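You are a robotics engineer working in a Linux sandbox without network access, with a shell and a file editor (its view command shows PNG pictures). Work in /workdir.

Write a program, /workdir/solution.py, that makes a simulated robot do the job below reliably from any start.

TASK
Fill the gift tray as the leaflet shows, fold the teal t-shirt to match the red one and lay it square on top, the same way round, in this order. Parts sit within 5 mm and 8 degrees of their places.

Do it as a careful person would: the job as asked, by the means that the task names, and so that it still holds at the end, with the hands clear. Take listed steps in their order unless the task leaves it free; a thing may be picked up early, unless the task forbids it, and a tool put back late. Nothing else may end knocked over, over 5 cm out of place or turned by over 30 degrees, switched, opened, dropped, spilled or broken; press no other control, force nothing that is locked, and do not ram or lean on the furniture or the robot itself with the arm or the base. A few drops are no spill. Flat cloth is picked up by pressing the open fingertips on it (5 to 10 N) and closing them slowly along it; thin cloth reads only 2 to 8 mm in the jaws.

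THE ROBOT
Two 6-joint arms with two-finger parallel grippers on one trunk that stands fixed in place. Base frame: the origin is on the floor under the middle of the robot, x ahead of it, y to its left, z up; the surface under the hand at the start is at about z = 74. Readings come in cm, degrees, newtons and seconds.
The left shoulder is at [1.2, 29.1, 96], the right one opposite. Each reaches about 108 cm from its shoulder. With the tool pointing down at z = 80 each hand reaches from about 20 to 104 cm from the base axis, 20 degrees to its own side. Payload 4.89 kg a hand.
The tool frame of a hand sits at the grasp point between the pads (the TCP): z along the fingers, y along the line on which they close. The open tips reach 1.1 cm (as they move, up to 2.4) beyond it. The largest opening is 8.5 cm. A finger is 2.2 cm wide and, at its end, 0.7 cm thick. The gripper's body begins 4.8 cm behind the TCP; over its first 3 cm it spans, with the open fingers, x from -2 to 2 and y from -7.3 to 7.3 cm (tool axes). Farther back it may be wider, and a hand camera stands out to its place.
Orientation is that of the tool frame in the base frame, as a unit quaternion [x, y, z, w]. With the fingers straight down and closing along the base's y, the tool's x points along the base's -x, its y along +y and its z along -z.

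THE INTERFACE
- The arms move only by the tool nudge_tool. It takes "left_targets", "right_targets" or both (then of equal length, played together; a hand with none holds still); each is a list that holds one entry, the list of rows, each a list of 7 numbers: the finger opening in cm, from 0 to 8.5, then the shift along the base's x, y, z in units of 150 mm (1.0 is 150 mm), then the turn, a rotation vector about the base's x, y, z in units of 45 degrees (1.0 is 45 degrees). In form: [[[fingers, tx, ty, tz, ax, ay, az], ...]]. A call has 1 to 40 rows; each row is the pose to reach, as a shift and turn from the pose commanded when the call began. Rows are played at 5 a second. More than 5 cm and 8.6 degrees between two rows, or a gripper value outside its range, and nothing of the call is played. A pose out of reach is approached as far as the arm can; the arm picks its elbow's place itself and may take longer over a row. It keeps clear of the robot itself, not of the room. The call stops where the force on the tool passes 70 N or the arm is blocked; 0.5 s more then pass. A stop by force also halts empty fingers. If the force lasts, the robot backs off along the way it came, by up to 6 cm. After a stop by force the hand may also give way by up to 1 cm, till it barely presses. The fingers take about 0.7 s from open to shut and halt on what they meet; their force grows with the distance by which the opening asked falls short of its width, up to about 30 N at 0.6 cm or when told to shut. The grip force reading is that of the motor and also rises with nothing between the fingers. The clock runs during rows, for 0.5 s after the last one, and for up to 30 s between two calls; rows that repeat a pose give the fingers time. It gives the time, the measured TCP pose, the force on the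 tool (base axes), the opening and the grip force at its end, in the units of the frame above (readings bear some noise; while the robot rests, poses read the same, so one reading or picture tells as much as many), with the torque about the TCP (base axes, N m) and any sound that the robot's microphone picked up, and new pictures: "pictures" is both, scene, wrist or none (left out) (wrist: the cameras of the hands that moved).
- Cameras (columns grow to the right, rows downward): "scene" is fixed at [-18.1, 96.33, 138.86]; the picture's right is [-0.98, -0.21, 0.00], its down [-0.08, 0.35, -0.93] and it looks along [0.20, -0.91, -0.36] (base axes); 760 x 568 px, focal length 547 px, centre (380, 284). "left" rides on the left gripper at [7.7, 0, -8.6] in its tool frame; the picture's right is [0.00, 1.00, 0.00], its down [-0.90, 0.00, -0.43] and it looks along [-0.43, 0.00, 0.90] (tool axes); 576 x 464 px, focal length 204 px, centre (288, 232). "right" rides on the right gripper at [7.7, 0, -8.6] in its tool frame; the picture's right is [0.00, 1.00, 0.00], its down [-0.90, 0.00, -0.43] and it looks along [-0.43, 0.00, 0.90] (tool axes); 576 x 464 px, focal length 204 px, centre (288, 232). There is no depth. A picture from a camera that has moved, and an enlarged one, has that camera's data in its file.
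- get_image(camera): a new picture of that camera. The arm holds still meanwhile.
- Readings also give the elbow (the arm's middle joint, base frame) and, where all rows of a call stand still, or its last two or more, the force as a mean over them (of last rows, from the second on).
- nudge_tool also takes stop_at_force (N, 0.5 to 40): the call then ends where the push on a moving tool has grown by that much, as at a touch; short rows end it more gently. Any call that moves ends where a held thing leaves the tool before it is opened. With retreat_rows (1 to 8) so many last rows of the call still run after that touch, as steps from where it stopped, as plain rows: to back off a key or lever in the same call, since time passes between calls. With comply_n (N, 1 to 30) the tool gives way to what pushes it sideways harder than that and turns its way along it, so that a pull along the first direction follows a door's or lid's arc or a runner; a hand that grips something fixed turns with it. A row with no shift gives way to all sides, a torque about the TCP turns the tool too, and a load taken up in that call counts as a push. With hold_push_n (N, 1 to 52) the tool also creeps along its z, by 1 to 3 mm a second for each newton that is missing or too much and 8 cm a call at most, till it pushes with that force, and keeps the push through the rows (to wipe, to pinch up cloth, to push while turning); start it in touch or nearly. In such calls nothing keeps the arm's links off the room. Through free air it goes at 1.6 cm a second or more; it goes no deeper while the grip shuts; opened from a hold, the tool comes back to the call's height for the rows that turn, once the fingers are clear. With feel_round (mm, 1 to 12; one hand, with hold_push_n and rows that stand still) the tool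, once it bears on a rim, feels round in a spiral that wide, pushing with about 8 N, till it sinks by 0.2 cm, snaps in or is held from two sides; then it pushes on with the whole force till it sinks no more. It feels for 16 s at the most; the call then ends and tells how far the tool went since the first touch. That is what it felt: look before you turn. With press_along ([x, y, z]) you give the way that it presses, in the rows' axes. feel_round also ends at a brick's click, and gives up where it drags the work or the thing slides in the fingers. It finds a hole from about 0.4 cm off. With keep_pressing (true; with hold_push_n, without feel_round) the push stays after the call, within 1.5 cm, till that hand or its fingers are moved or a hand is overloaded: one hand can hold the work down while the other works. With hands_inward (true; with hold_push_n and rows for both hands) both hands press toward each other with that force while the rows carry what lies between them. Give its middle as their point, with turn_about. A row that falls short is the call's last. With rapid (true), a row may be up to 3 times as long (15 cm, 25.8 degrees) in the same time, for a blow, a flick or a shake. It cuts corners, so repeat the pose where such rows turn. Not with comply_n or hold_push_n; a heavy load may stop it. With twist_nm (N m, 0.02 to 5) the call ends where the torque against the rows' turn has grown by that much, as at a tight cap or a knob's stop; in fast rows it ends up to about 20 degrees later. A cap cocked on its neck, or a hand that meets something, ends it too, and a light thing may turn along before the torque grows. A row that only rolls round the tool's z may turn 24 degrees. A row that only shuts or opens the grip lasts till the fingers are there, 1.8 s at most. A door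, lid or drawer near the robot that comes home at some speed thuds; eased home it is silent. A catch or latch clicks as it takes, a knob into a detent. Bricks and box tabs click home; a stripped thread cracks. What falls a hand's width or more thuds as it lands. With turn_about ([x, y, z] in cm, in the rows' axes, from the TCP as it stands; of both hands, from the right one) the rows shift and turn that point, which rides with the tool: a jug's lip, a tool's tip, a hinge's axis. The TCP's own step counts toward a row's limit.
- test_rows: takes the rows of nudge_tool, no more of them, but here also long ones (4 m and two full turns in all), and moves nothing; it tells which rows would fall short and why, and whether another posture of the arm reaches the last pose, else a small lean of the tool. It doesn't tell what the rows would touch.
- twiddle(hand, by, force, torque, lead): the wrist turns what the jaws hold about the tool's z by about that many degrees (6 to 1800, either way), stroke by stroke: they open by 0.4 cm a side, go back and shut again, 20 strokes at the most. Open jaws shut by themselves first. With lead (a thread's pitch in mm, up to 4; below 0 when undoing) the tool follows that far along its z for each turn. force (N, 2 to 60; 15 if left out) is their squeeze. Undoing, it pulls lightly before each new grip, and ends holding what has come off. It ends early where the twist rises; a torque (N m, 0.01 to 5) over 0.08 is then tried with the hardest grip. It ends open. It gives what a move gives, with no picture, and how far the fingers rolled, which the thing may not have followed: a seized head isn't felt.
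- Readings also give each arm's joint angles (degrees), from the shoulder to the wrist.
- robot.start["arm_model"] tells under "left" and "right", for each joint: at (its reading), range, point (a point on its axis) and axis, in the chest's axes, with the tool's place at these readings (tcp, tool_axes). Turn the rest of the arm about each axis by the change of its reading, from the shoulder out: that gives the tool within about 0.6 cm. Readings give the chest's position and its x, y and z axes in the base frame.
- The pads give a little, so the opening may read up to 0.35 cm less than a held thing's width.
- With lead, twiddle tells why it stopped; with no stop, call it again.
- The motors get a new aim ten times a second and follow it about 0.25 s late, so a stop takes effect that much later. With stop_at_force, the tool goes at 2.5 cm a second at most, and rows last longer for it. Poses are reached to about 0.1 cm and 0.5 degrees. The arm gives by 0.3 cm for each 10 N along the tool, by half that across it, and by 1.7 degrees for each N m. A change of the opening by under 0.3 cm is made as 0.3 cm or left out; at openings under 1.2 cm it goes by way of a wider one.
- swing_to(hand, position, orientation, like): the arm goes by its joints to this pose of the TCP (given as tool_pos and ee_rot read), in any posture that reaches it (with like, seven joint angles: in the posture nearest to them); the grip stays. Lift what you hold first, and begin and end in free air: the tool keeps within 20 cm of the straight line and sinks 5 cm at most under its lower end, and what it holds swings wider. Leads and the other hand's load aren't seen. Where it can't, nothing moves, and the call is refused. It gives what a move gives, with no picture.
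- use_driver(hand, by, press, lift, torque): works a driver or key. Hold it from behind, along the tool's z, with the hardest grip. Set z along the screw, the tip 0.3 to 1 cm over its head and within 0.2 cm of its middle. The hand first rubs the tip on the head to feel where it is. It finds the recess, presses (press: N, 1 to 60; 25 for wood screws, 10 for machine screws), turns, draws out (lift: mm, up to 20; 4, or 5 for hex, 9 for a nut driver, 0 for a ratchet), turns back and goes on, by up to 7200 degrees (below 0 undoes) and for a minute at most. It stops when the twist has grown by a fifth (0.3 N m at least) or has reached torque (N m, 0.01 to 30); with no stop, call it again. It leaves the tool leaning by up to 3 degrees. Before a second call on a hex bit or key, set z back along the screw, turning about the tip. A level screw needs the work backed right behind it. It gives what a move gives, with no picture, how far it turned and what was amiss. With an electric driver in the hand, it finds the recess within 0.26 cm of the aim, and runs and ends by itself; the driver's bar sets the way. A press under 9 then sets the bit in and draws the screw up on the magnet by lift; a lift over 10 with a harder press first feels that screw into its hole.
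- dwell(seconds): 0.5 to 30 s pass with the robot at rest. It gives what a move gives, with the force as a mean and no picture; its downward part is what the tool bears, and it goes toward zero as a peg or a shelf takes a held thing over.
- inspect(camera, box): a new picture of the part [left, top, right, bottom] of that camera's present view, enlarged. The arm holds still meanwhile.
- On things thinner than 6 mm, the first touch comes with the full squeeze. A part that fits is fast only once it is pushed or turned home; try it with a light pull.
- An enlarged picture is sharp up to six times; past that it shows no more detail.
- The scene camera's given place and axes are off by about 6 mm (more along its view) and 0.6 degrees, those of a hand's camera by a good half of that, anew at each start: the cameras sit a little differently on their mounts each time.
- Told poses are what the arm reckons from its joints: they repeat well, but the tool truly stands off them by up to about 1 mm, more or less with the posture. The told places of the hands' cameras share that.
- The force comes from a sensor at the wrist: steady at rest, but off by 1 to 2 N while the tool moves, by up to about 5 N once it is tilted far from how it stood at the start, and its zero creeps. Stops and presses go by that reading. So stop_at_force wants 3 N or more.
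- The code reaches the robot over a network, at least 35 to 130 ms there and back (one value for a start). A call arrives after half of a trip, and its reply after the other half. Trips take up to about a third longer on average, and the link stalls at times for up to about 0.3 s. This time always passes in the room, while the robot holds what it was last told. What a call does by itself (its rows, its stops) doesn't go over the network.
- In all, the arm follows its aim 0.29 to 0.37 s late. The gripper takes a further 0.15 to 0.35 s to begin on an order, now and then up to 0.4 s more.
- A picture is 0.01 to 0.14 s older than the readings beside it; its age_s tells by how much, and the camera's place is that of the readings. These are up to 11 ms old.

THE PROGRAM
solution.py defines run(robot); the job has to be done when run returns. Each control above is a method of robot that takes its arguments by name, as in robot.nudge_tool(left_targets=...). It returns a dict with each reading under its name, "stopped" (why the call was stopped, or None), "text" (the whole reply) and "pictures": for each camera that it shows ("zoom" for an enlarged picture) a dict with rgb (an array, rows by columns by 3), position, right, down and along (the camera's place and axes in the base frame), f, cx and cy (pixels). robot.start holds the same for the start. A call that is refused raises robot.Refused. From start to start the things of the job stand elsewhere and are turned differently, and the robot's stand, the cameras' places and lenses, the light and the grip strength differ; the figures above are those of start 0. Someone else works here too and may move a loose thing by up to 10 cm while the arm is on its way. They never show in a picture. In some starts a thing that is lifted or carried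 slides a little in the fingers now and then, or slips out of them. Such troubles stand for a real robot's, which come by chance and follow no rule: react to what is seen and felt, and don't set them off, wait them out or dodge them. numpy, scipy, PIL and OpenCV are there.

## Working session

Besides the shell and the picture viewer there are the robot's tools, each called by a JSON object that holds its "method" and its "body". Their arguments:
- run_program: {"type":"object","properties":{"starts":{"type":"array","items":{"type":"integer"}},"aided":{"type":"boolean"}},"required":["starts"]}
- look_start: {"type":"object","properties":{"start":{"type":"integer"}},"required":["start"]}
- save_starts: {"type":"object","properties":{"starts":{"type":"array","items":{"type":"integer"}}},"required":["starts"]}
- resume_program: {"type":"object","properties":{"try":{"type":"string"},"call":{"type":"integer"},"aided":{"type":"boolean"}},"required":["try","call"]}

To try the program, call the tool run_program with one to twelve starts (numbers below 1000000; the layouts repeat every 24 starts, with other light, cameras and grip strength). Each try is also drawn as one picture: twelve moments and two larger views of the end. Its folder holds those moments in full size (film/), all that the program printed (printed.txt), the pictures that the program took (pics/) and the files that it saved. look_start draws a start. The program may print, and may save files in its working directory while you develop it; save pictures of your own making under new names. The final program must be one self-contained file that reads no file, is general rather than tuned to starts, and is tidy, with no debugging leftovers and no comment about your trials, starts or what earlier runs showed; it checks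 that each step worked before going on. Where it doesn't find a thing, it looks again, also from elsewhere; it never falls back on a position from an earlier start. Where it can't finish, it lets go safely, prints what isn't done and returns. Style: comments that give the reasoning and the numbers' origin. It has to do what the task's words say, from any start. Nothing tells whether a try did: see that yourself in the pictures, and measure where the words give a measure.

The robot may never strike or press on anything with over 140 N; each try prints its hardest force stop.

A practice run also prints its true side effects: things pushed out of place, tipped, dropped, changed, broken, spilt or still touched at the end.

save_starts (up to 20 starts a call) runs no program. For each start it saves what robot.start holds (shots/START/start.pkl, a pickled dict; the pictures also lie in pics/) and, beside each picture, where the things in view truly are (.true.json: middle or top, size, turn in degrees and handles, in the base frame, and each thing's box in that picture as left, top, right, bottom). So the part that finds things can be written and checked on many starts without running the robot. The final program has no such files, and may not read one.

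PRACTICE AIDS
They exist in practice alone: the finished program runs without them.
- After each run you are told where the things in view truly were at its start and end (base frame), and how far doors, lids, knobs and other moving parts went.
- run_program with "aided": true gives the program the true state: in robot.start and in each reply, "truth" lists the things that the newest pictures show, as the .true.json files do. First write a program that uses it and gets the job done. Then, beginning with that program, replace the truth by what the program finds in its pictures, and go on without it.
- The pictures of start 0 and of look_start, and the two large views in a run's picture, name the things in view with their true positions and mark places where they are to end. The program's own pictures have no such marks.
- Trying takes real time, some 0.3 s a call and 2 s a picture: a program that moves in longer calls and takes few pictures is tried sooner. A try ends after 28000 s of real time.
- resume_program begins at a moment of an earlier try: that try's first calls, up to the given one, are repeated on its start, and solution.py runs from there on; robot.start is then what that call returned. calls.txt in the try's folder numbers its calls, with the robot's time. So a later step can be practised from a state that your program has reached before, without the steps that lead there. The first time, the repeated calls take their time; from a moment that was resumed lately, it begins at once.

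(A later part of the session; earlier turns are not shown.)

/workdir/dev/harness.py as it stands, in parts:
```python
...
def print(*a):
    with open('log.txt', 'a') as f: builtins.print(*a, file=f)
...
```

{"method": "run_program", "body": {"starts": [48,49,50,51,52,53,54,55,56,57,58,59], "aided": true}}

```text
start 48: the program ran to its end; ended at 900 s after 506 calls; force stops 0; side effects: none; picture: runs/024_start48/film.png
truly, at the start (base frame, cm): gift bracelet middle [82.8, -37.7, 74.9], turned 4.0 degrees; coiled leather strap middle [73.5, -28.7, 75.1], turned -12.0 degrees; gift bracelet middle [65.6, -22.1, 74.9], turned 4.0 degrees; coin purse middle [66.8, -12.7, 74.9], turned 78.0 degrees; coin purse middle [66.8, 1.7, 74.9], turned -89.0 degrees; teal t-shirt middle [90.9, -16.9, 77.0], its own corners (two of the hem, then the upper outer ends) [[87.3, -17.3, 74.1], [85.7, -11.6, 74.2], [85.5, -15.8, 76.3], [94.0, -15.5, 74.1]], the middle of its top edge [91.3, -9.7, 74.3], 21% lying open; card gift tray middle [83.5, -58.0, 76.2], turned -90.0 degrees; folded red t-shirt middle [88.9, -57.9, 75.4], turned -90.0 degrees
truly, at the end (base frame, cm): gift bracelet middle [72.4, -48.5, 78.5], turned 2.0 degrees; coiled leather strap middle [72.1, -57.1, 78.7], turned -92.0 degrees; gift bracelet middle [71.8, -65.7, 78.5], turned 3.0 degrees; coin purse middle [66.9, -52.3, 78.5], turned -92.0 degrees; coin purse middle [66.5, -61.5, 78.5], turned -92.0 degrees; teal t-shirt middle [71.4, 18.6, 76.6], its own corners (two of the hem, then the upper outer ends) [[70.9, 11.4, 74.2], [72.8, 6.6, 74.3], [73.9, 22.2, 77.0], [74.1, 10.8, 75.1]], the middle of its top edge [80.9, 23.0, 74.5], 21% lying open; card gift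 tray middle [83.2, -57.7, 76.2], turned -92.0 degrees; folded red t-shirt middle [88.6, -57.8, 75.4], turned -92.0 degrees

start 49: the program ran to its end; ended at 672 s after 405 calls; force stops 0; side effects: none; picture: runs/024_start49/film.png
truly, at the start (base frame, cm): gift bracelet middle [90.6, -32.5, 74.9], turned 25.0 degrees; coiled leather strap middle [81.7, -31.5, 75.1], turned 172.0 degrees; gift bracelet middle [72.8, -23.9, 74.9], turned -114.0 degrees; coin purse middle [73.2, -34.5, 74.9], turned -83.0 degrees; coin purse middle [78.4, -8.0, 74.9], turned 19.0 degrees; teal t-shirt middle [99.2, -12.6, 77.0], its own corners (two of the hem, then the upper outer ends) [[95.6, -12.0, 74.1], [95.6, -6.1, 74.2], [94.3, -10.1, 76.3], [102.6, -12.0, 74.1]], the middle of its top edge [101.5, -5.8, 74.3], 21% lying open; card gift tray middle [88.5, -53.0, 76.2], turned -90.0 degrees
truly, at the end (base frame, cm): gift bracelet middle [77.0, -43.9, 78.5], turned 14.0 degrees; coiled leather strap middle [76.5, -52.8, 78.7], turned -90.0 degrees; gift bracelet middle [76.6, -61.1, 78.5], turned -115.0 degrees; coin purse middle [71.6, -47.7, 78.5], turned -92.0 degrees; coin purse middle [71.3, -57.0, 78.5], turned -91.0 degrees; teal t-shirt middle [91.9, -53.3, 77.7], its own corners (two of the hem, then the upper outer ends) [[99.6, -47.8, 77.1], [97.5, -61.6, 77.4], [95.2, -52.3, 77.0], [98.9, -46.1, 79.4]], the middle of its top edge [104.1, -55.3, 76.6], 31% lying open; card gift tray middle [88.0, -52.8, 76.2], turned -91.0 degrees; folded red t-shirt middle [93.5, -52.8, 75.4], turned -92.0 degrees

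start 50: the program ran to its end; ended at 695 s after 426 calls; force stops 0; side effects: none; picture: runs/024_start50/film.png
truly, at the start (base frame, cm): gift bracelet middle [74.1, -38.7, 74.9], turned -117.0 degrees; coiled leather strap middle [83.9, -35.2, 75.1], turned -152.0 degrees; gift bracelet middle [75.9, -18.5, 74.9], turned -95.0 degrees; coin purse middle [69.1, -9.2, 74.9], turned 160.0 degrees; coin purse middle [78.3, -10.3, 74.9], turned 98.0 degrees; teal t-shirt middle [96.0, -22.2, 77.0], its own corners (two of the hem, then the upper outer ends) [[92.4, -21.9, 74.1], [92.0, -16.0, 74.2], [91.0, -20.1, 76.3], [99.4, -21.4, 74.1]], the middle of its top edge [97.9, -15.3, 74.3], 21% lying open; card gift tray middle [88.5, -58.0, 76.2], turned -90.0 degrees
truly, at the end (base frame, cm): gift bracelet middle [77.3, -49.0, 78.5], turned -119.0 degrees; coiled leather strap middle [77.3, -57.6, 78.7], turned -90.0 degrees; gift bracelet middle [77.1, -66.1, 78.5], turned -116.0 degrees; coin purse middle [72.0, -52.9, 78.5], turned -90.0 degrees; coin purse middle [71.8, -62.1, 78.5], turned -91.0 degrees; teal t-shirt middle [92.9, -58.0, 77.6], its own corners (two of the hem, then the upper outer ends) [[100.4, -53.2, 77.2], [100.8, -65.0, 77.1], [97.7, -62.5, 78.0], [98.2, -55.5, 78.5]], the middle of its top edge [104.8, -59.0, 76.6], 31% lying open; card gift tray middle [88.4, -57.8, 76.2], turned -91.0 degrees

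start 51: the program ran to its end; ended at 745 s after 440 calls; force stops 0; side effects: none; picture: runs/024_start51/film.png
truly, at the start (base frame, cm): gift bracelet middle [94.2, -33.2, 74.9], turned 57.0 degrees; coiled leather strap middle [78.3, -33.8, 75.1], turned -122.0 degrees; gift bracelet middle [79.1, -20.8, 74.9], turned -15.0 degrees; coin purse middle [83.7, -7.5, 74.9], turned 80.0 degrees; coin purse middle [68.2, -20.7, 74.9], turned 111.0 degrees; teal t-shirt middle [97.4, -18.6, 77.0], its own corners (two of the hem, then the upper outer ends) [[94.3, -16.7, 74.1], [96.5, -11.3, 74.2], [93.8, -14.5, 76.3], [100.7, -19.4, 74.1]], the middle of its top edge [102.1, -13.2, 74.3], 21% lying open; card gift tray middle [88.5, -53.0, 76.2], turned -90.0 degrees
truly, at the end (base frame, cm): gift bracelet middle [76.8, -43.8, 78.5], turned 46.0 degrees; coiled leather strap middle [77.0, -52.4, 78.7], turned -91.0 degrees; gift bracelet middle [77.0, -61.0, 78.5], turned -25.0 degrees; coin purse middle [71.6, -47.8, 78.5], turned -90.0 degrees; coin purse middle [71.5, -57.0, 78.5], turned -91.0 degrees; teal t-shirt middle [77.1, -2.4, 74.5], its own corners (two of the hem, then the upper outer ends) [[82.3, 1.2, 74.2], [68.5, 23.3, 74.2], [98.4, 8.4, 74.6], [66.7, -27.3, 74.5]], the middle of its top edge [88.9, -15.2, 74.7], 72% lying open; card gift tray middle [88.2, -52.7, 76.2], turned -91.0 degrees; folded red t-shirt middle [93.6, -52.6, 75.4], turned -91.0 degrees

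start 52: the program ran to its end; ended at 622 s after 370 calls; force stops 0; side effects: none; picture: runs/024_start52/film.png
truly, at the start (base frame, cm): gift bracelet middle [68.5, -37.9, 74.9], turned -41.0 degrees; coiled leather strap middle [85.2, -37.2, 75.1], turned 3.0 degrees; gift bracelet middle [70.7, -18.4, 74.9], turned 51.0 degrees; coin purse middle [72.8, -28.2, 74.9], turned -158.0 degrees; coin purse middle [73.7, -2.8, 74.9], turned -17.0 degrees; teal t-shirt middle [92.9, -22.2, 77.0], its own corners (two of the hem, then the upper outer ends) [[89.3, -21.6, 74.1], [89.3, -15.7, 74.2], [88.0, -19.7, 76.3], [96.3, -21.6, 74.1]], the middle of its top edge [95.2, -15.3, 74.3], 21% lying open; card gift tray middle [83.5, -58.0, 76.2], turned -90.0 degrees; folded red t-shirt middle [88.9, -57.9, 75.4], turned -90.0 degrees
truly, at the end (base frame, cm): gift bracelet middle [72.3, -49.3, 78.5], turned -42.0 degrees; coiled leather strap middle [72.4, -57.9, 78.7], turned -91.0 degrees; gift bracelet middle [72.4, -66.6, 78.5], turned 51.0 degrees; coin purse middle [66.9, -53.3, 78.5], turned -89.0 degrees; coin purse middle [66.9, -62.6, 78.5], turned -90.0 degrees; teal t-shirt middle [73.9, -2.8, 74.7], its own corners (two of the hem, then the upper outer ends) [[82.4, 0.6, 75.4], [67.5, 22.1, 75.2], [92.4, 10.4, 74.4], [66.1, -28.8, 75.3]], the middle of its top edge [85.3, -14.8, 74.2], 61% lying open; card gift tray middle [83.5, -58.0, 76.2], turned -90.0 degrees; folded red t-shirt middle [88.9, -57.9, 75.4], turned -90.0 degrees

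start 53: the program ran to its end; ended at 934 s after 536 calls; force stops 0; side effects: none; picture: runs/024_start53/film.png
truly, at the start (base frame, cm): gift bracelet middle [77.7, -19.6, 74.9], turned -133.0 degrees; coiled leather strap middle [74.3, -30.7, 75.1], turned -94.0 degrees; gift bracelet middle [69.3, -11.1, 74.9], turned -177.0 degrees; coin purse middle [82.0, -8.3, 74.9], turned 85.0 degrees; coin purse middle [83.7, 6.0, 74.9], turned -141.0 degrees; teal t-shirt middle [100.8, -17.3, 77.0], its own corners (two of the hem, then the upper outer ends) [[97.3, -16.3, 74.1], [98.0, -10.4, 74.2], [96.3, -14.2, 76.3], [104.2, -17.1, 74.1]], the middle of its top edge [103.9, -10.8, 74.3], 21% lying open; card gift tray middle [88.5, -53.0, 76.2], turned -90.0 degrees
truly, at the end (base frame, cm): gift bracelet middle [77.3, -43.6, 78.5], turned -155.0 degrees; coiled leather strap middle [77.1, -52.3, 78.7], turned -92.0 degrees; gift bracelet middle [76.8, -60.9, 78.5], turned 162.0 degrees; coin purse middle [71.7, -47.5, 78.5], turned -92.0 degrees; coin purse middle [71.5, -56.7, 78.5], turned -92.0 degrees; teal t-shirt middle [77.4, 19.3, 76.3], its own corners (two of the hem, then the upper outer ends) [[74.4, 11.9, 74.2], [78.8, 10.1, 74.2], [84.1, 23.7, 75.1], [82.6, 14.2, 74.1]], the middle of its top edge [86.4, 28.5, 74.2], 23% lying open; card gift tray middle [88.2, -52.6, 76.2], turned -92.0 degrees; folded red t-shirt middle [93.6, -52.7, 75.4], turned -92.0 degrees

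start 54: the program ran to its end; ended at 637 s after 372 calls; force stops 0; side effects: none; picture: runs/024_start54/film.png
truly, at the start (base frame, cm): gift bracelet middle [72.8, -30.0, 74.9], turned -19.0 degrees; coiled leather strap middle [83.8, -32.7, 75.1], turned 80.0 degrees; gift bracelet middle [76.8, -8.4, 74.9], turned 91.0 degrees; coin purse middle [71.2, -21.3, 74.9], turned 78.0 degrees; coin purse middle [78.9, 6.4, 74.9], turned 154.0 degrees; teal t-shirt middle [94.6, -11.1, 77.0], its own corners (two of the hem, then the upper outer ends) [[91.6, -8.9, 74.1], [94.3, -3.7, 74.2], [91.4, -6.7, 76.3], [97.8, -12.2, 74.1]], the middle of its top edge [99.7, -6.1, 74.3], 21% lying open; card gift tray middle [88.5, -53.0, 76.2], turned -90.0 degrees
truly, at the end (base frame, cm): gift bracelet middle [77.3, -44.4, 78.5], turned -30.0 degrees; coiled leather strap middle [77.3, -52.8, 78.7], turned -92.0 degrees; gift bracelet middle [77.3, -61.7, 78.5], turned 80.0 degrees; coin purse middle [71.9, -48.3, 78.5], turned -90.0 degrees; coin purse middle [71.8, -57.6, 78.5], turned -91.0 degrees; teal t-shirt middle [76.1, -2.8, 74.6], its own corners (two of the hem, then the upper outer ends) [[84.9, 0.4, 75.1], [71.4, 21.7, 75.1], [93.9, 10.1, 74.5], [70.2, -27.6, 75.1]], the middle of its top edge [86.6, -14.7, 74.2], 61% lying open; card gift tray middle [88.5, -53.0, 76.2], turned -90.0 degrees; folded red t-shirt middle [93.9, -52.9, 75.4], turned -90.0 degrees

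start 55: the program ran to its end; ended at 738 s after 437 calls; force stops 0; side effects: none; picture: runs/024_start55/film.png
truly, at the start (base frame, cm): gift bracelet middle [92.1, -37.5, 74.9], turned 128.0 degrees; coiled leather strap middle [80.5, -38.9, 75.1], turned -102.0 degrees; gift bracelet middle [77.7, -1.4, 74.9], turned 54.0 degrees; coin purse middle [69.5, -20.4, 74.9], turned -95.0 degrees; coin purse middle [78.0, -28.0, 74.9], turned -67.0 degrees; teal t-shirt middle [97.8, -23.4, 77.0], its own corners (two of the hem, then the upper outer ends) [[94.3, -22.5, 74.1], [94.7, -16.6, 74.2], [93.2, -20.5, 76.3], [101.2, -23.1, 74.1]], the middle of its top edge [100.7, -16.8, 74.3], 21% lying open; card gift tray middle [88.5, -58.0, 76.2], turned -90.0 degrees
truly, at the end (base frame, cm): gift bracelet middle [77.2, -49.1, 78.5], turned 139.0 degrees; coiled leather strap middle [77.0, -57.7, 78.7], turned -91.0 degrees; gift bracelet middle [76.9, -66.3, 78.5], turned 45.0 degrees; coin purse middle [71.7, -53.0, 78.5], turned -91.0 degrees; coin purse middle [71.6, -62.3, 78.5], turned -90.0 degrees; teal t-shirt middle [78.7, 0.8, 75.0], its own corners (two of the hem, then the upper outer ends) [[81.5, -19.2, 75.0], [78.3, -16.5, 74.4], [74.3, 17.5, 74.7], [98.3, 2.3, 75.1]], the middle of its top edge [77.5, 17.6, 74.2], 63% lying open; card gift tray middle [88.3, -57.9, 76.2], turned -91.0 degrees

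start 56: the program ran to its end; ended at 709 s after 408 calls; force stops 0; side effects: none; picture: runs/024_start56/film.png
truly, at the start (base frame, cm): gift bracelet middle [73.6, -34.6, 74.9], turned -70.0 degrees; coiled leather strap middle [85.0, -30.1, 75.1], turned 106.0 degrees; gift bracelet middle [71.4, -22.3, 74.9], turned -95.0 degrees; coin purse middle [81.2, -21.4, 74.9], turned -76.0 degrees; coin purse middle [75.8, -6.6, 74.9], turned 45.0 degrees; teal t-shirt middle [97.8, -14.4, 77.0], its own corners (two of the hem, then the upper outer ends) [[94.1, -14.3, 74.1], [93.3, -8.5, 74.2], [92.6, -12.6, 76.3], [101.0, -13.4, 74.1]], the middle of its top edge [99.2, -7.4, 74.3], 21% lying open; card gift tray middle [88.5, -53.0, 76.2], turned -90.0 degrees
truly, at the end (base frame, cm): gift bracelet middle [77.1, -43.8, 78.5], turned -120.0 degrees; coiled leather strap middle [77.2, -52.3, 78.7], turned -90.0 degrees; gift bracelet middle [77.0, -60.9, 78.5], turned -106.0 degrees; coin purse middle [71.7, -47.7, 78.5], turned -91.0 degrees; coin purse middle [71.6, -56.9, 78.5], turned -91.0 degrees; teal t-shirt middle [72.1, -1.5, 75.1], its own corners (two of the hem, then the upper outer ends) [[76.0, -19.6, 74.2], [74.6, -16.5, 74.2], [71.5, 1.8, 75.8], [83.8, -0.7, 74.7]], the middle of its top edge [74.5, 9.8, 76.4], 45% lying open; card gift tray middle [88.2, -52.7, 76.2], turned -91.0 degrees; folded red t-shirt middle [93.7, -52.6, 75.4], turned -91.0 degrees

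start 57: the program ran to its end; ended at 711 s after 415 calls; force stops 0; side effects: none; picture: runs/024_start57/film.png
truly, at the start (base frame, cm): gift bracelet middle [70.7, -19.4, 74.9], turned -133.0 degrees; coiled leather strap middle [65.7, -33.0, 75.1], turned -120.0 degrees; gift bracelet middle [75.2, -3.7, 74.9], turned -166.0 degrees; coin purse middle [74.2, -38.8, 74.9], turned -38.0 degrees; coin purse middle [90.3, -38.9, 74.9], turned -128.0 degrees; teal t-shirt middle [90.4, -22.4, 77.0], its own corners (two of the hem, then the upper outer ends) [[86.8, -21.4, 74.1], [87.5, -15.6, 74.2], [85.8, -19.4, 76.3], [93.8, -22.2, 74.1]], the middle of its top edge [93.4, -15.8, 74.3], 21% lying open; card gift tray middle [83.5, -58.0, 76.2], turned -90.0 degrees
truly, at the end (base frame, cm): gift bracelet middle [72.3, -48.9, 78.5], turned -155.0 degrees; coiled leather strap middle [72.2, -57.6, 78.7], turned -91.0 degrees; gift bracelet middle [72.1, -66.4, 78.5], turned -176.0 degrees; coin purse middle [66.9, -52.9, 78.5], turned -91.0 degrees; coin purse middle [66.8, -62.3, 78.5], turned -90.0 degrees; teal t-shirt middle [71.7, -1.9, 74.9], its own corners (two of the hem, then the upper outer ends) [[65.7, -28.6, 75.2], [83.0, -10.8, 75.3], [73.8, 18.3, 74.5], [88.2, -7.1, 74.6]], the middle of its top edge [75.1, 15.0, 74.3], 48% lying open; card gift tray middle [83.4, -57.9, 76.2], turned -91.0 degrees; folded red t-shirt middle [88.8, -57.8, 75.4], turned -91.0 degrees

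start 58: the program ran to its end; ended at 646 s after 372 calls; force stops 0; side effects: none; picture: runs/024_start58/film.png
truly, at the start (base frame, cm): gift bracelet middle [80.0, -28.3, 74.9], turned 35.0 degrees; coiled leather strap middle [90.3, -33.1, 75.1], turned 169.0 degrees; gift bracelet middle [82.0, -0.7, 74.9], turned -106.0 degrees; coin purse middle [71.9, -17.1, 74.9], turned 114.0 degrees; coin purse middle [71.0, -9.1, 74.9], turned 24.0 degrees; teal t-shirt middle [96.0, -15.6, 77.0], its own corners (two of the hem, then the upper outer ends) [[92.4, -14.9, 74.1], [92.6, -9.1, 74.2], [91.2, -13.0, 76.3], [99.4, -15.1, 74.1]], the middle of its top edge [98.5, -8.8, 74.3], 21% lying open; card gift tray middle [88.5, -53.0, 76.2], turned -90.0 degrees
truly, at the end (base frame, cm): gift bracelet middle [77.4, -44.4, 78.5], turned 24.0 degrees; coiled leather strap middle [77.2, -53.1, 78.7], turned -89.0 degrees; gift bracelet middle [77.2, -61.6, 78.5], turned -126.0 degrees; coin purse middle [71.9, -48.4, 78.5], turned -91.0 degrees; coin purse middle [71.9, -57.6, 78.5], turned -90.0 degrees; teal t-shirt middle [77.1, 0.0, 75.1], its own corners (two of the hem, then the upper outer ends) [[82.4, 13.5, 74.4], [79.9, 20.0, 74.2], [92.0, 0.1, 74.9], [79.0, -9.9, 75.2]], the middle of its top edge [78.1, -18.1, 74.2], 48% lying open; card gift tray middle [88.5, -53.0, 76.2], turned -90.0 degrees; folded red t-shirt middle [93.9, -52.9, 75.4], turned -90.0 degrees

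start 59: the program ran to its end; ended at 744 s after 420 calls; force stops 0; side effects: none; picture: runs/024_start59/film.png
truly, at the start (base frame, cm): gift bracelet middle [69.6, -39.3, 74.9], turned -120.0 degrees; coiled leather strap middle [84.1, -38.3, 75.1], turned 81.0 degrees; gift bracelet middle [69.7, -21.1, 74.9], turned 31.0 degrees; coin purse middle [72.2, -30.8, 74.9], turned -33.0 degrees; coin purse middle [72.4, -12.5, 74.9], turned -104.0 degrees; teal t-shirt middle [93.8, -19.5, 77.0], its own corners (two of the hem, then the upper outer ends) [[90.1, -19.2, 74.1], [89.6, -13.3, 74.2], [88.7, -17.4, 76.3], [97.1, -18.7, 74.1]], the middle of its top edge [95.5, -12.5, 74.3], 21% lying open
truly, at the end (base frame, cm): gift bracelet middle [72.2, -49.0, 78.5], turned -170.0 degrees; coiled leather strap middle [72.1, -57.6, 78.7], turned -91.0 degrees; gift bracelet middle [71.9, -66.2, 78.5], turned 31.0 degrees; coin purse middle [66.7, -52.8, 78.5], turned -91.0 degrees; coin purse middle [66.6, -62.1, 78.5], turned -91.0 degrees; teal t-shirt middle [72.2, 8.9, 74.6], its own corners (two of the hem, then the upper outer ends) [[91.8, -6.3, 74.8], [91.9, 23.9, 74.9], [64.7, 32.8, 74.3], [64.8, -15.3, 74.8]], the middle of its top edge [72.4, 9.0, 74.6], 71% lying open; card gift tray middle [83.3, -57.8, 76.2], turned -91.0 degrees; folded red t-shirt middle [88.7, -57.8, 75.4], turned -91.0 degrees
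```

```bash
cd /workdir; cat dev/sum.py; python3 dev/sum.py 024 48 49 50 51 52 53 54 55 56 57 58 59 | cut -c1-260
```

```text
import sys,re
for s in sys.argv[2:]:
    o=[]
    for l in open(f'/workdir/runs/{sys.argv[1]}_start{s}/log.txt'):
        l=l.strip()
        if not re.match(r'(OPT|TOP|FIRST|plain gap|gap|print|near_fold|box|in tray|the |a move|Not |Trace|real|far \[)',l): continue
        l=re.sub(r' +',' ',l)
        if l.startswith('OPT'): o.append(re.sub("[' {}]",'',l[4:]))
        elif l.startswith('FIRST'): o.append('\n  C'+l.split()[1][0])
        elif l.startswith('TOP'): o.append('\n  T'+l.split()[1][0]+l[l.index(']')+1:])
        elif l.startswith('plain gap'): o.append('=%.0f'%float(l.split()[-1]))
        elif l.startswith('gap'): o.append('\n  L '+' '.join(l.split()[1:4:2]))
        elif l.startswith('print'): o.append('UP' if int(l.split()[1])>100 else 'dn')
        elif l.startswith('near_fold'): o.append(l[10:l.index('print')+10])
        elif l.startswith('far'): o.append('\n  FAR')
        elif l.startswith('box'): o.append(l[l.index(']')+1:].strip())
        elif l.startswith('real'): o.append('real %.0f'%float(l.split()[1]))
        else: o.append('|'+l[:80])
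    print('==',s,' '.join(o))
== 48 limit:4700 
  Tr 3.5 0.31 =40 
  L 35.9 33.5 dn fit 0.92 0.13 len 43.6 half [11.68 4.57] res 1.6 print 0.62 
  L 48.5 29.0 
  Cr =47 
  Cr =37 
  L 36.1 34.1 dn fit 0.99 1.00 len 42.7 half [11.15 10.53] res 0.8 print 0.0 
  FAR [44.15 19.67] 0.917 [23.14 19.56] 0.924 [23.04 19.44] 0.932 [23.6 20.07] 0.926 |in tray [0.42 0.51] 2.8 off [1.25 1.66] print 56.4375 [-0.32 0.06] 
  Tr 1.2 0.6 
  Tl 5 0.39 =48 
  L 36.3 31.9 UP fit 0.52 0.95 len 42.5 half [8.7 9.28] res 0.2 print 57.8 
  L 36.7 32.8 dn fit 0.98 0.93 len 42.8 half [9.56 9.76] res 0.4 print 0.0 
  FAR [43.7 19.37] 0.918 [22.66 20.02] 0.911 [22.73 19.99] 0.911 [23.35 21.21] 0.873 |the fold is not neat 
  Tr 1.2 0.65 |Not done: dev time limit real 5515
== 49 limit:4700 
  Tr 3.5 0.21 =41 
  Cr =43 
  Cr =46 
  Cl =46 
  Tr 1.2 0.45 =50 
  Cr =50 
  L 32.6 30.6 UP fit 1.00 0.96 len 40.7 half [ 9.77 10.72] res 1.2 print 37.6 
  L 36.0 31.3 dn fit 0.96 0.94 len 42.4 half [10.55 10.1 ] res 0.1 print 0.0 
  FAR [43. 19.83] 0.933 [22.64 20.24] 0.935 [22.63 20.23] 0.936 [23.01 20.94] 0.929 |in tray [-0.37 -0.64] -2.6 off [0.88 2.17] print 51.6875 [-1.21 1.35] real 4790
== 50 limit:4700 
  Tr 3.5 0.4 |the cloth slipped out of the fingers 
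  Cr =43 
  Cl =46 
  Tl 1.2 0.22 =45 
  Cl =49 
  Cr =50 
  L 32.4 28.6 UP fit 1.00 0.17 len 42.8 half [10.81 7.34] res 1.1 print 53.6 
  L 30.1 26.2 dn fit 0.92 0.29 len 42.8 half [10.01 4.69] res 1.0 print 0.06 
  Cr =52 
  L 33.8 29.8 dn fit 0.85 0.93 len 41.2 half [10.33 7.89] res 0.8 print 0.0 
  FAR [42.34 18.83] 0.912 [22.38 18.89] 0.898 [22.51 18.78] 0.898 [22.67 20.25] 0.92 |in tray [-0.17 -0.14] -0.6 off [0.39 0.92] print 58.0 [-1.03 -0.22] real 4834
== 51 limit:4700 
  Tr 5 0.21 =36 
  Cl =45 
  Cr =51 
  L 35.9 30.0 dn fit 0.20 0.97 len 42.4 half [ 7.67 10.12] res 0.6 print 0.0 
  L 36.7 32.5 UP fit 0.92 0.97 len 43.2 half [9.69 9.42] res 0.4 print 57.0 
  L 34.7 32.4 dn fit 0.98 0.99 len 42.6 half [11.26 7.86] res 0.5 print 0.0 
  L 36.2 32.3 UP fit 0.99 0.98 len 43.1 half [11.96 9.17] res 0.5 print 56.8 
  L 35.1 31.9 dn fit 0.97 0.98 len 42.9 half [10.69 9.42] res 0.6 print 0.0 
  FAR [43.06 19.49] 0.915 [22.47 20.85] 0.886 [22.45 20.69] 0.892 [23.61 21.31] 0.857 |the fold is not neat 
  Tr 2.4 0.21 
  Tl 5 0.23 =50 
  Cr =50 |Not done: dev time limit real 4940
== 52 limit:4700 
  Tr 2 0.6 =36 
  Cl =38 
  L 35.9 32.7 dn fit 0.99 0.98 len 42.4 half [14.18 10.21] res 0.5 print 0.37 
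  L 36.1 31.7 UP fit 0.99 1.00 len 43.3 half [11.24 8.7 ] res 0.3 print 57.5 
  L 34.9 33.0 dn fit 0.97 0.99 len 43.2 half [11.36 8.3 ] res 0.5 print 0.18 
  L 35.9 33.7 UP fit 0.99 1.00 len 43.2 half [10.38 9.18] res 0.5 print 51.3 
  L 35.2 32.8 dn fit 0.96 1.00 len 43.5 half [10.66 9.11] res 0.5 print 0.12 
  FAR [43.72 20. ] 0.929 [22.02 21.33] 0.908 |the fold is not neat 
  Tl 0.7 0.69 =46 
  Cl =51 |Not done: dev time limit real 4754
== 53 limit:4700 
  Tr 5 0.21 =41 
  Cr =47 
  L 33.0 28.1 UP fit 0.00 0.97 len 43.3 half [ 6.9 11.97] res 3.6 print 31.5 
  L 40.2 32.5 dn fit 0.27 1.00 len 42.4 half [10.11 9. ] res 0.4 print 0.06 
  L 36.6 33.2 UP fit 0.62 0.98 len 43.9 half [10.39 9.79] res 0.5 print 50.4 
  L 36.8 34.0 dn fit 0.98 0.99 len 43.7 half [10.72 10.27] res 0.4 print 0.37 
  FAR [44.21 19.5 ] 0.93 [22.97 19.64] 0.93 [22.86 19.81] 0.931 [23.19 19.9 ] 0.921 |in tray [0.43 0.84] -0.9 off [0.74 1.53] print 55.6875 [-1.84 -0.1 ] 
  Tr 1.2 0.28 
  Tl 3.5 0.24 =46 
  Cr =52 
  L 36.2 32.4 UP fit 0.49 0.96 len 42.3 half [7.03 9.63] res 0.5 print 32.8 
  L 37.1 32.3 dn fit 1.00 0.89 len 43.9 half [8.98 9.33] res 0.6 print 0.06 
  FAR [44.18 18.56] 0.93 [22.25 20.38] 0.888 [22.37 20.19] 0.888 [22.51 19.68] 0.905 |in tray [-0.07 0.27] 2.6 off [0.72 1.16] print 54.75 [-2.36 1.73] |the shirt does not lie neat and square on the red one 
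  Tr 1.2 0.66 |Not done: dev time limit real 5456
== 54 limit:4700 
  Tr 5 0.2 =40 
  Cl =44 
  Cr =46 
  Tl 0 0.44 =41 
  Cl =43 
  Cr =44 
  Cr =47 
  Cr =45 
  Cl =50 |Not done: dev time limit real 4852
== 55 limit:4700 
  Tr 3.5 0.24 |the cloth slipped out of the fingers 
  Tr 3.5 0.2 =46 
  L 32.7 29.1 UP fit 0.84 0.49 len 41.4 half [10.23 5.3 ] res 0.6 print 48.5 
  L 36.7 29.0 dn fit 0.99 0.81 len 42.8 half [9.58 8.88] res 0.2 print 0.37 
  L 36.2 31.5 UP fit 1.00 0.98 len 43.5 half [10.08 9.04] res 0.4 print 49.9 
  L 36.2 33.1 dn fit 1.00 0.98 len 43.6 half [11.3 10.56] res 0.3 print 0.0 
  L 35.5 32.7 UP fit 0.00 0.98 len 43.3 half [9.52 9.95] res 0.6 print 51.8 
  L 34.7 32.0 dn fit 0.24 0.96 len 42.5 half [8.27 9.91] res 0.7 print 0.0 
  L 36.5 32.0 UP fit 0.91 0.64 len 43.3 half [7.21 9.13] res 0.7 print 41.5 
  L 35.8 32.3 dn fit 0.91 0.96 len 42.7 half [10.16 9.81] res 1.1 print 0.12 
  FAR [43.21 19.89] 0.914 [22.73 19.98] 0.934 [22.71 19.97] 0.929 [22.84 20.73] 0.892 |in tray [0.23 0.45] -0.0 off [0.26 1.38] print 54.6875 [-1.83 2.2 ] |the shirt does not lie neat and square on the red one 
  Tr 1.2 0.41 
  Tl 3.5 0.2 =38 |Not done: dev time limit real 4911
== 56 limit:4700 
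  Tr 3.5 0.49 =40 
  Cl =45 
  L 36.3 32.6 dn fit 0.73 0.99 len 43.9 half [9.27 9.63] res 0.7 print 0.0 
  L 36.5 32.1 UP fit 0.96 1.00 len 43.8 half [11.38 8.99] res 0.4 print 58.0 
  L 36.2 33.2 dn fit 0.98 1.00 len 43.4 half [10.23 8.74] res 0.4 print 0.25 
  FAR [44.49 19.01] 0.928 [23.08 19.29] 0.931 [22.95 19.31] 0.934 [23.08 20.09] 0.927 |in tray [-0.1 -0.13] 0.5 off [0.28 0.83] print 57.75 [-1.97 0.74] 
  Tr 1.2 0.72 
  Tl 5 0.23 =37 
  Cl =43 
  Cr =42 |Not done: dev time limit real 5048
== 57 limit:4700 
  Tr 3.5 0.32 =42 
  Cr =44 
  Cr =51 
  L 35.1 31.3 dn fit 0.98 0.95 len 42.3 half [9.51 9.66] res 0.4 print 0.0 
  FAR [44.62 19.62] 0.886 [23.54 19.36] 0.915 [23.57 19.16] 0.922 [23.87 19.87] 0.933 |in tray [ 0.3 -0.34] -0.3 off [0.84 0.89] print 54.5 [-1.19 1.03] 
  Tr 1.2 0.4 
  Tl 3.5 0.68 =47 
  Cr =45 
  Tl 1.2 0.2 =47 |Not done: dev time limit real 5133
== 58 limit:4700 
  Tr 3.5 0.48 |the cloth slipped out of the fingers 
  Tr 2 0.4 =37 
  Cl =43 
  Cl =40 
  Tl 0.5 0.36 |the cloth slipped out of the fingers 
  Tr 5 0.68 =45 
  Cl =42 
  Tr 1.2 0.6 =43 
  Cr =47 |Not done: dev time limit real 4738
== 59 limit:4700 
  Tr 3.5 0.4 =41 
  Cr =50 
  Cr =51 
  L 34.2 29.3 UP fit 0.75 1.00 len 42.2 half [ 9.58 10.46] res 0.6 print 55.7 
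  L 36.7 32.4 dn fit 0.98 0.98 len 43.1 half [9.1 9.86] res 0.5 print 0.0 
  FAR [44.11 18.28] 0.951 [22.79 19.25] 0.9 [22.89 19.49] 0.884 [23.28 19.31] 0.935 |in tray [0.14 0.78] -0.4 off [0.39 1.07] print 56.5 [-1.95 1.19] 
  Tr 1.2 0.48 
  Tl 5 0.6 =45 
  Cl =51 
  Cr =47 |Not done: dev time limit real 5015
```

```bash
cd /workdir; grep -h -E "^(step|collar fit)" runs/024_start{48,49,50,51,52,53,55,56,57,59}/log.txt | tr '\n' ';' | sed 's/  */ /g'; echo; python3 dev/strip.py 024 48 49 50 51 52 53 55 56 57 59 | cut -c1-200; python3 dev/ortho.py 4 024:{48,49,50,51,53,55,56,57,59}
```

```text
collar fit 0.97 [ 0.45 -0.12];collar fit 0.92 [-0.26 0.93];step 0.6902049576986702 collar 0.9320582224761964;collar fit 0.91 [0.18 0.31];collar fit 0.94 [ 0.15 -0.11];collar fit 0.91 [-0.25 0.13];step 0.5548276895086879 collar 0.1283789800756382;collar fit 0.68 [ 0.71 -0.48];collar fit 0.88 [-0.3 0.61];step 1.2490020161890403 collar 0.6122241358520634;collar fit 0.87 [-0.21 -0.97];collar fit 0.94 [-0.03 0.06];collar fit 0.86 [-0.13 -0.68];collar fit 0.89 [-0.19 0.71];step 0.5297945173609602 collar 0.7067814723869935;collar fit 0.94 [-0.02 0.6 ];collar fit 0.83 [ 0.19 -1.36];step 1.4665727686645589 collar 1.360297539774453;collar fit 0.8 [-0.24 -0.71];collar fit 0.78 [-0.13 -1.93];step 2.1765045156316756 collar 1.9297118839058844;collar fit 0.83 [-0.23 -0.37];collar fit 0.9 [-0.12 0.61];step 0.6252370386340615 collar 0.6131509702858033;collar fit 0.96 [0.24 0.73];collar fit 0.83 [-0.18 -0.36];step 0.42387195754631257 collar 0.363468620167286;collar fit 0.85 [0.15 0.71];collar fit 0.84 [-0.34 0.12];step 0.45426031491320273 collar 0.12351395173235999;
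48 halves [11.2 10.5] plan 19.5 got [19.9 18.1] res [0.8 0.2] size [44.2 19.7] fill 0.917 collar 0.97 [-0.1] -5 hem [-0.7 -0.9 -1.  -1.   0.1] pr 0.0
48 halves [9.6 9.8] plan 19.1 got [19.6 17.5] res [0.7 0.3] size [43.7 19.4] fill 0.918 collar 0.91 [0.3] -1 hem [-1.1 -1.1 -1.   0.   0.1] pr 0.0
49 halves [10.6 10.1] plan 19.5 got [19.7 18.4] res [0.3 0.3] size [43.  19.8] fill 0.933 collar 0.94 [-0.1] -0 hem [-0.5 -0.5 -0.6 -0.2 -0.2] pr 0.0
50 halves [10.3  7.9] plan 19.5 got [18.4 17.7] res [0.8 0.4] size [42.3 18.8] fill 0.912 collar 0.68 [-0.5] -9 hem [-0.  -0.4 -0.5  0.1  0.1] pr 0.0
51 halves [10.7  9.4] plan 19.5 got [19.8 16.7] res [0.4 0.3] size [43.1 19.5] fill 0.915 collar 0.87 [-1.] -1 hem [-0.2 -0.7 -0.6 -0.4 -0.1] pr 0.0
52 halves [10.7  9.1] plan 19.5 got [20.5 17.7] res [0.5 0.4] size [43.7 20. ] fill 0.929 collar 0.94 [0.1] -0 hem [-0.4 -0.3 -0.2 -0.3  0. ] pr 0.0
53 halves [10.7 10.3] plan 19.5 got [19.5 18. ] res [0.4 0.3] size [44.2 19.5] fill 0.930 collar 0.86 [-0.7] -1 hem [-0.6 -0.9 -0.9 -0.5 -0.3] pr 0.0
53 halves [9.  9.3] plan 18.0 got [18.4 17.2] res [0.4 0.3] size [44.2 18.6] fill 0.930 collar 0.94 [0.6] 1 hem [-0.8 -1.  -1.  -0.3 -0.1] pr 0.0
55 halves [10.2  9.8] plan 19.5 got [19.3 18.7] res [1.2 0.8] size [43.2 19.9] fill 0.914 collar 0.80 [-0.7] 2 hem [-1.4 -1.3 -1.1 -0.5  0. ] pr 0.0
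56 halves [10.2  8.7] plan 19.5 got [19.4 17.5] res [0.4 0.2] size [44.5 19. ] fill 0.928 collar 0.83 [-0.4] 0 hem [-0.4 -1.3 -1.4 -1.3 -1.2] pr 0.0
57 halves [9.5 9.7] plan 19.0 got [20.  16.9] res [0.4 0.3] size [44.6 19.6] fill 0.886 collar 0.96 [0.7] -3 hem [-2.2 -1.8 -1.5 -0.1 -0. ] pr 0.0
59 halves [9.1 9.9] plan 18.2 got [18.7 17.4] res [0.4 0.2] size [44.1 18.3] fill 0.951 collar 0.85 [0.7] -1 hem [-0.9 -1.1 -1.1 -0.4  0.1] pr 0.0
```

View /workdir/tmp/m2.png

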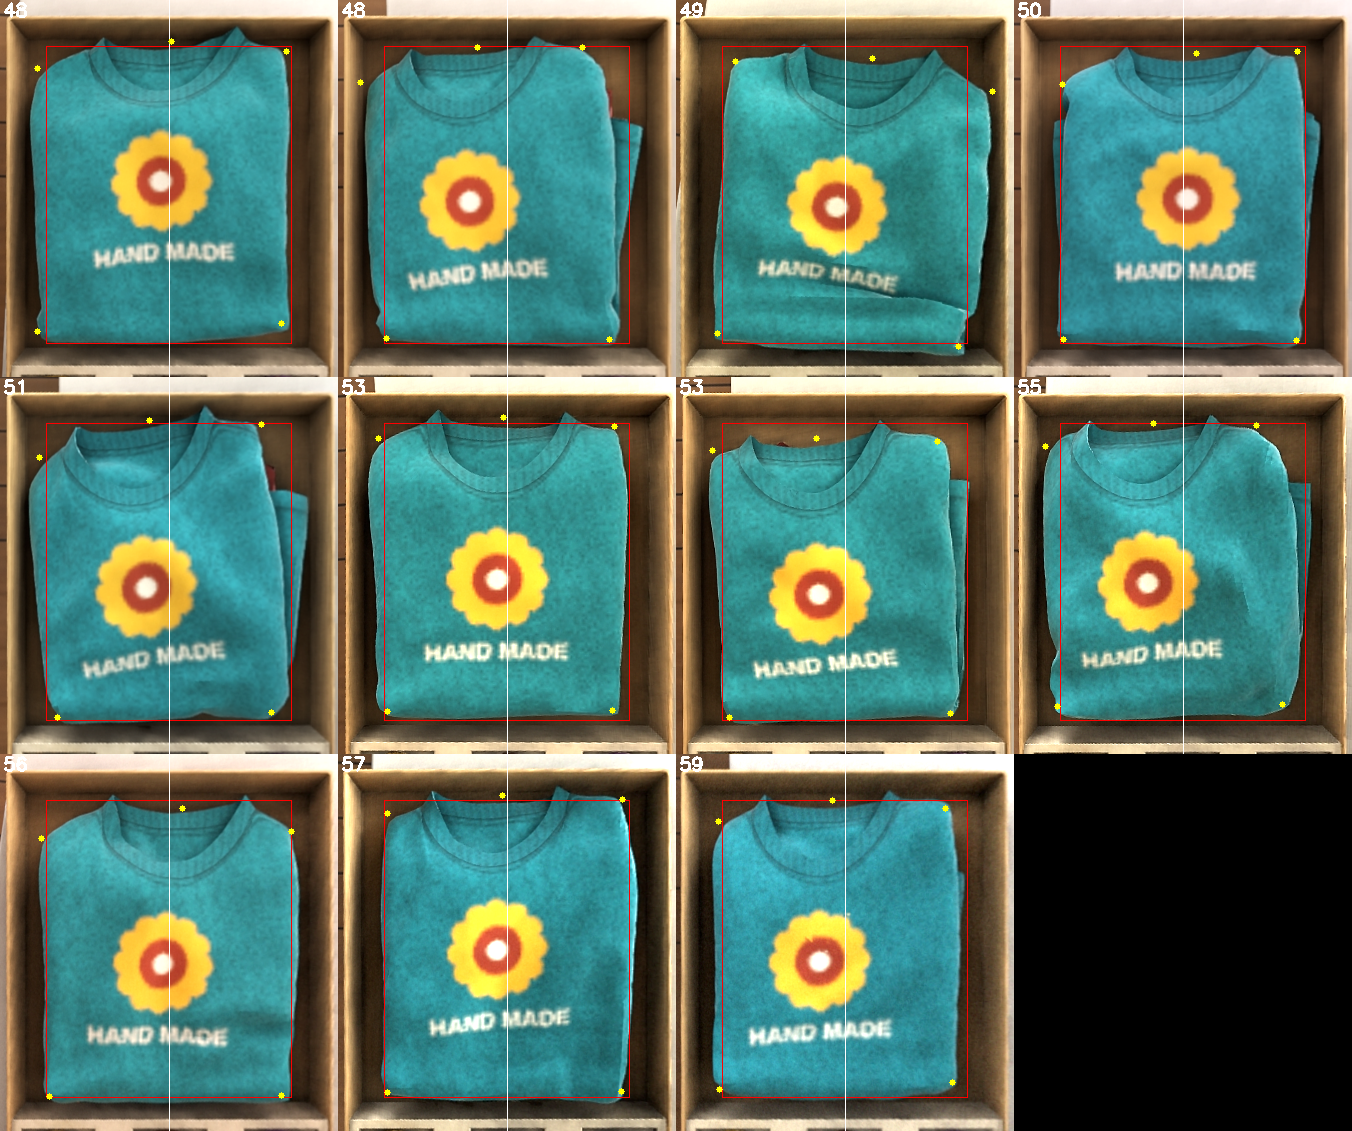

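```bash
cd /workdir; python3 dev/ends.py 024 48 49 51 52 53 55 56 > /dev/null; python3 -c "
from PIL import Image; im=Image.open('/workdir/tmp/m2.png'); print(im.size); w,h=im.size
n=h//240; a=Image.new('RGB',(w*3//4*2,240*((n+1)//2)))
for i in range(n): a.paste(im.crop((w//4,240*i,w,240*i+240)),(w*3//4*(i%2),240*(i//2)))
a.save('/workdir/tmp/m2.png')"; cat dev/flip.py; python3 dev/flip.py 024:{48,49,50,51,53,55,56,57,59}
```

```text
(1296, 2160)
import re
exec(open('/workdir/dev/viz.py').read())
def teal(f):
    T={t['name']:t for t in pickle.load(open(f,'rb'))['truth']}; t=T['teal t-shirt']; return np.array(t['own_corners']+[t['neck']]),np.array(t['corners']),T
for a in sys.argv[1:]:
    run,s=a.split(':'); D=f'/workdir/runs/{run}_start{s}/'; fs=[]; L=open(D+'log.txt').read().split('\n'); boxes=[]
    for i,l in enumerate(L):
        if '_scan_r' in l: fs.append(D+l.split()[-1]+'.pkl')
        if l.startswith('box'): boxes.append((np.array(l[5:l.index(']')].split(),float),fs[-1]))
        if 'pinch<' in l and 'put_in_tray' in l and ' o0' in l: pin=re.findall(r' o(\S+)',l)
        if 'peek_rz' in l:
            fr,f=boxes[-1]; P,C,_=teal(f); Q,C2,T=teal(D+l.split()[-1]+'.pkl'); tr=T['card gift tray']; tf=np.array([*tr['centre'][:2],tr['yaw']+90]); tf[:2]=placed(PILE_MIDDLE,tf)
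            S0=local(teal(boxes[-3][1])[0][:,:2],boxes[-3][0])
            p=local(P[:,:2],fr); q=local(Q[:,:2],tf); c=local(C[:,:2],fr); c2=local(C2[:,:2],tf)
            f0=c[np.argsort(-c[:,0])[:2]]; f0=f0[np.argsort(f0[:,1])]; f1=c2[np.argsort(c2[:,0])[:2]]; f1=f1[np.argsort(f1[:,1])]
            print(a,'strip hem %.1f N %.1f'%(S0[:2,1].mean(),S0[4,1]),'| table hem %.1f N %.1f'%(p[:2,1].mean(),p[4,1]),'fold slant %.1f'%(f0[1,0]-f0[0,0]),'| tray hem %.1f N %.1f fold %.1f'%(q[:2,1].mean(),q[4,1],f1[:,1].mean()),'| dAB',(q-p)[:2,1],'dN %.1f'%(q-p)[4,1],'scissor %.1f'%((q-p)[:2,1].mean()-(q-p)[4,1]),'turn %.1f %.1f'%(fr[2],tf[2]),pin)
024:48 strip hem -0.2 N -0.8 | table hem 0.5 N -0.7 fold slant 0.2 | tray hem 1.8 N -0.3 fold 0.7 | dAB [ 2.9 -0.3] dN 0.4 scissor 0.9 turn 93.5 93.0 ['0.75', '0.57']
024:48 strip hem -0.7 N -0.0 | table hem -1.2 N 1.0 fold slant -1.0 | tray hem -1.0 N 2.3 fold 0.6 | dAB [ 0.9 -0.4] dN 1.3 scissor -1.1 turn 90.1 89.0 ['0.83', '0.73']
024:49 strip hem 0.2 N -0.6 | table hem -0.2 N -0.6 fold slant -1.7 | tray hem -1.6 N -2.2 fold 0.4 | dAB [-0.4 -2.4] dN -1.5 scissor 0.1 turn 98.4 98.0 ['0.75', '0.57']
024:50 strip hem -2.0 N -0.7 | table hem -0.6 N -1.1 fold slant 0.7 | tray hem -1.0 N -0.9 fold 0.1 | dAB [ 1.8 -2.7] dN 0.2 scissor -0.6 turn 92.4 90.0 ['0.76', '0.58']
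024:51 strip hem -0.8 N -1.5 | table hem -2.7 N -0.2 fold slant 0.1 | tray hem -2.9 N 1.6 fold 0.4 | dAB [ 0.6 -1.1] dN 1.8 scissor -2.0 turn 90.7 91.0 ['0.48', '0.67']
024:53 strip hem -0.1 N -0.9 | table hem -0.3 N -0.9 fold slant -0.8 | tray hem 0.5 N 0.4 fold 0.4 | dAB [1.1 0.4] dN 1.3 scissor -0.5 turn 86.7 85.0 ['0.73', '0.63']
024:53 strip hem -0.4 N 0.4 | table hem -1.6 N 1.9 fold slant 0.3 | tray hem -0.9 N 2.2 fold 0.4 | dAB [ 1.5 -0. ] dN 0.3 scissor 0.4 turn 90.6 89.0 ['0.91', '0.77']
024:55 strip hem -1.6 N -1.5 | table hem -1.6 N 0.1 fold slant 0.0 | tray hem -2.0 N 2.0 fold 1.0 | dAB [ 0.7 -1.5] dN 2.0 scissor -2.3 turn 93.5 93.0 ['0.36', '0.6']
024:56 strip hem -1.1 N -0.8 | table hem -0.8 N -1.0 fold slant 0.1 | tray hem -1.3 N -1.1 fold 0.2 | dAB [ 0.1 -1.1] dN -0.1 scissor -0.4 turn 98.5 98.0 ['0.79', '0.65']
024:57 strip hem 0.6 N 0.3 | table hem 0.3 N 0.4 fold slant -0.7 | tray hem -0.4 N 0.2 fold 0.3 | dAB [ 0.5 -2. ] dN -0.2 scissor -0.5 turn 92.6 93.0 ['0.64', '0.56']
024:59 strip hem -0.2 N 0.1 | table hem -0.7 N 0.8 fold slant -0.2 | tray hem 0.6 N 0.8 fold 0.7 | dAB [ 2.6 -0.1] dN -0.0 scissor 1.3 turn 87.7 89.0 ['0.76', '0.72']
```

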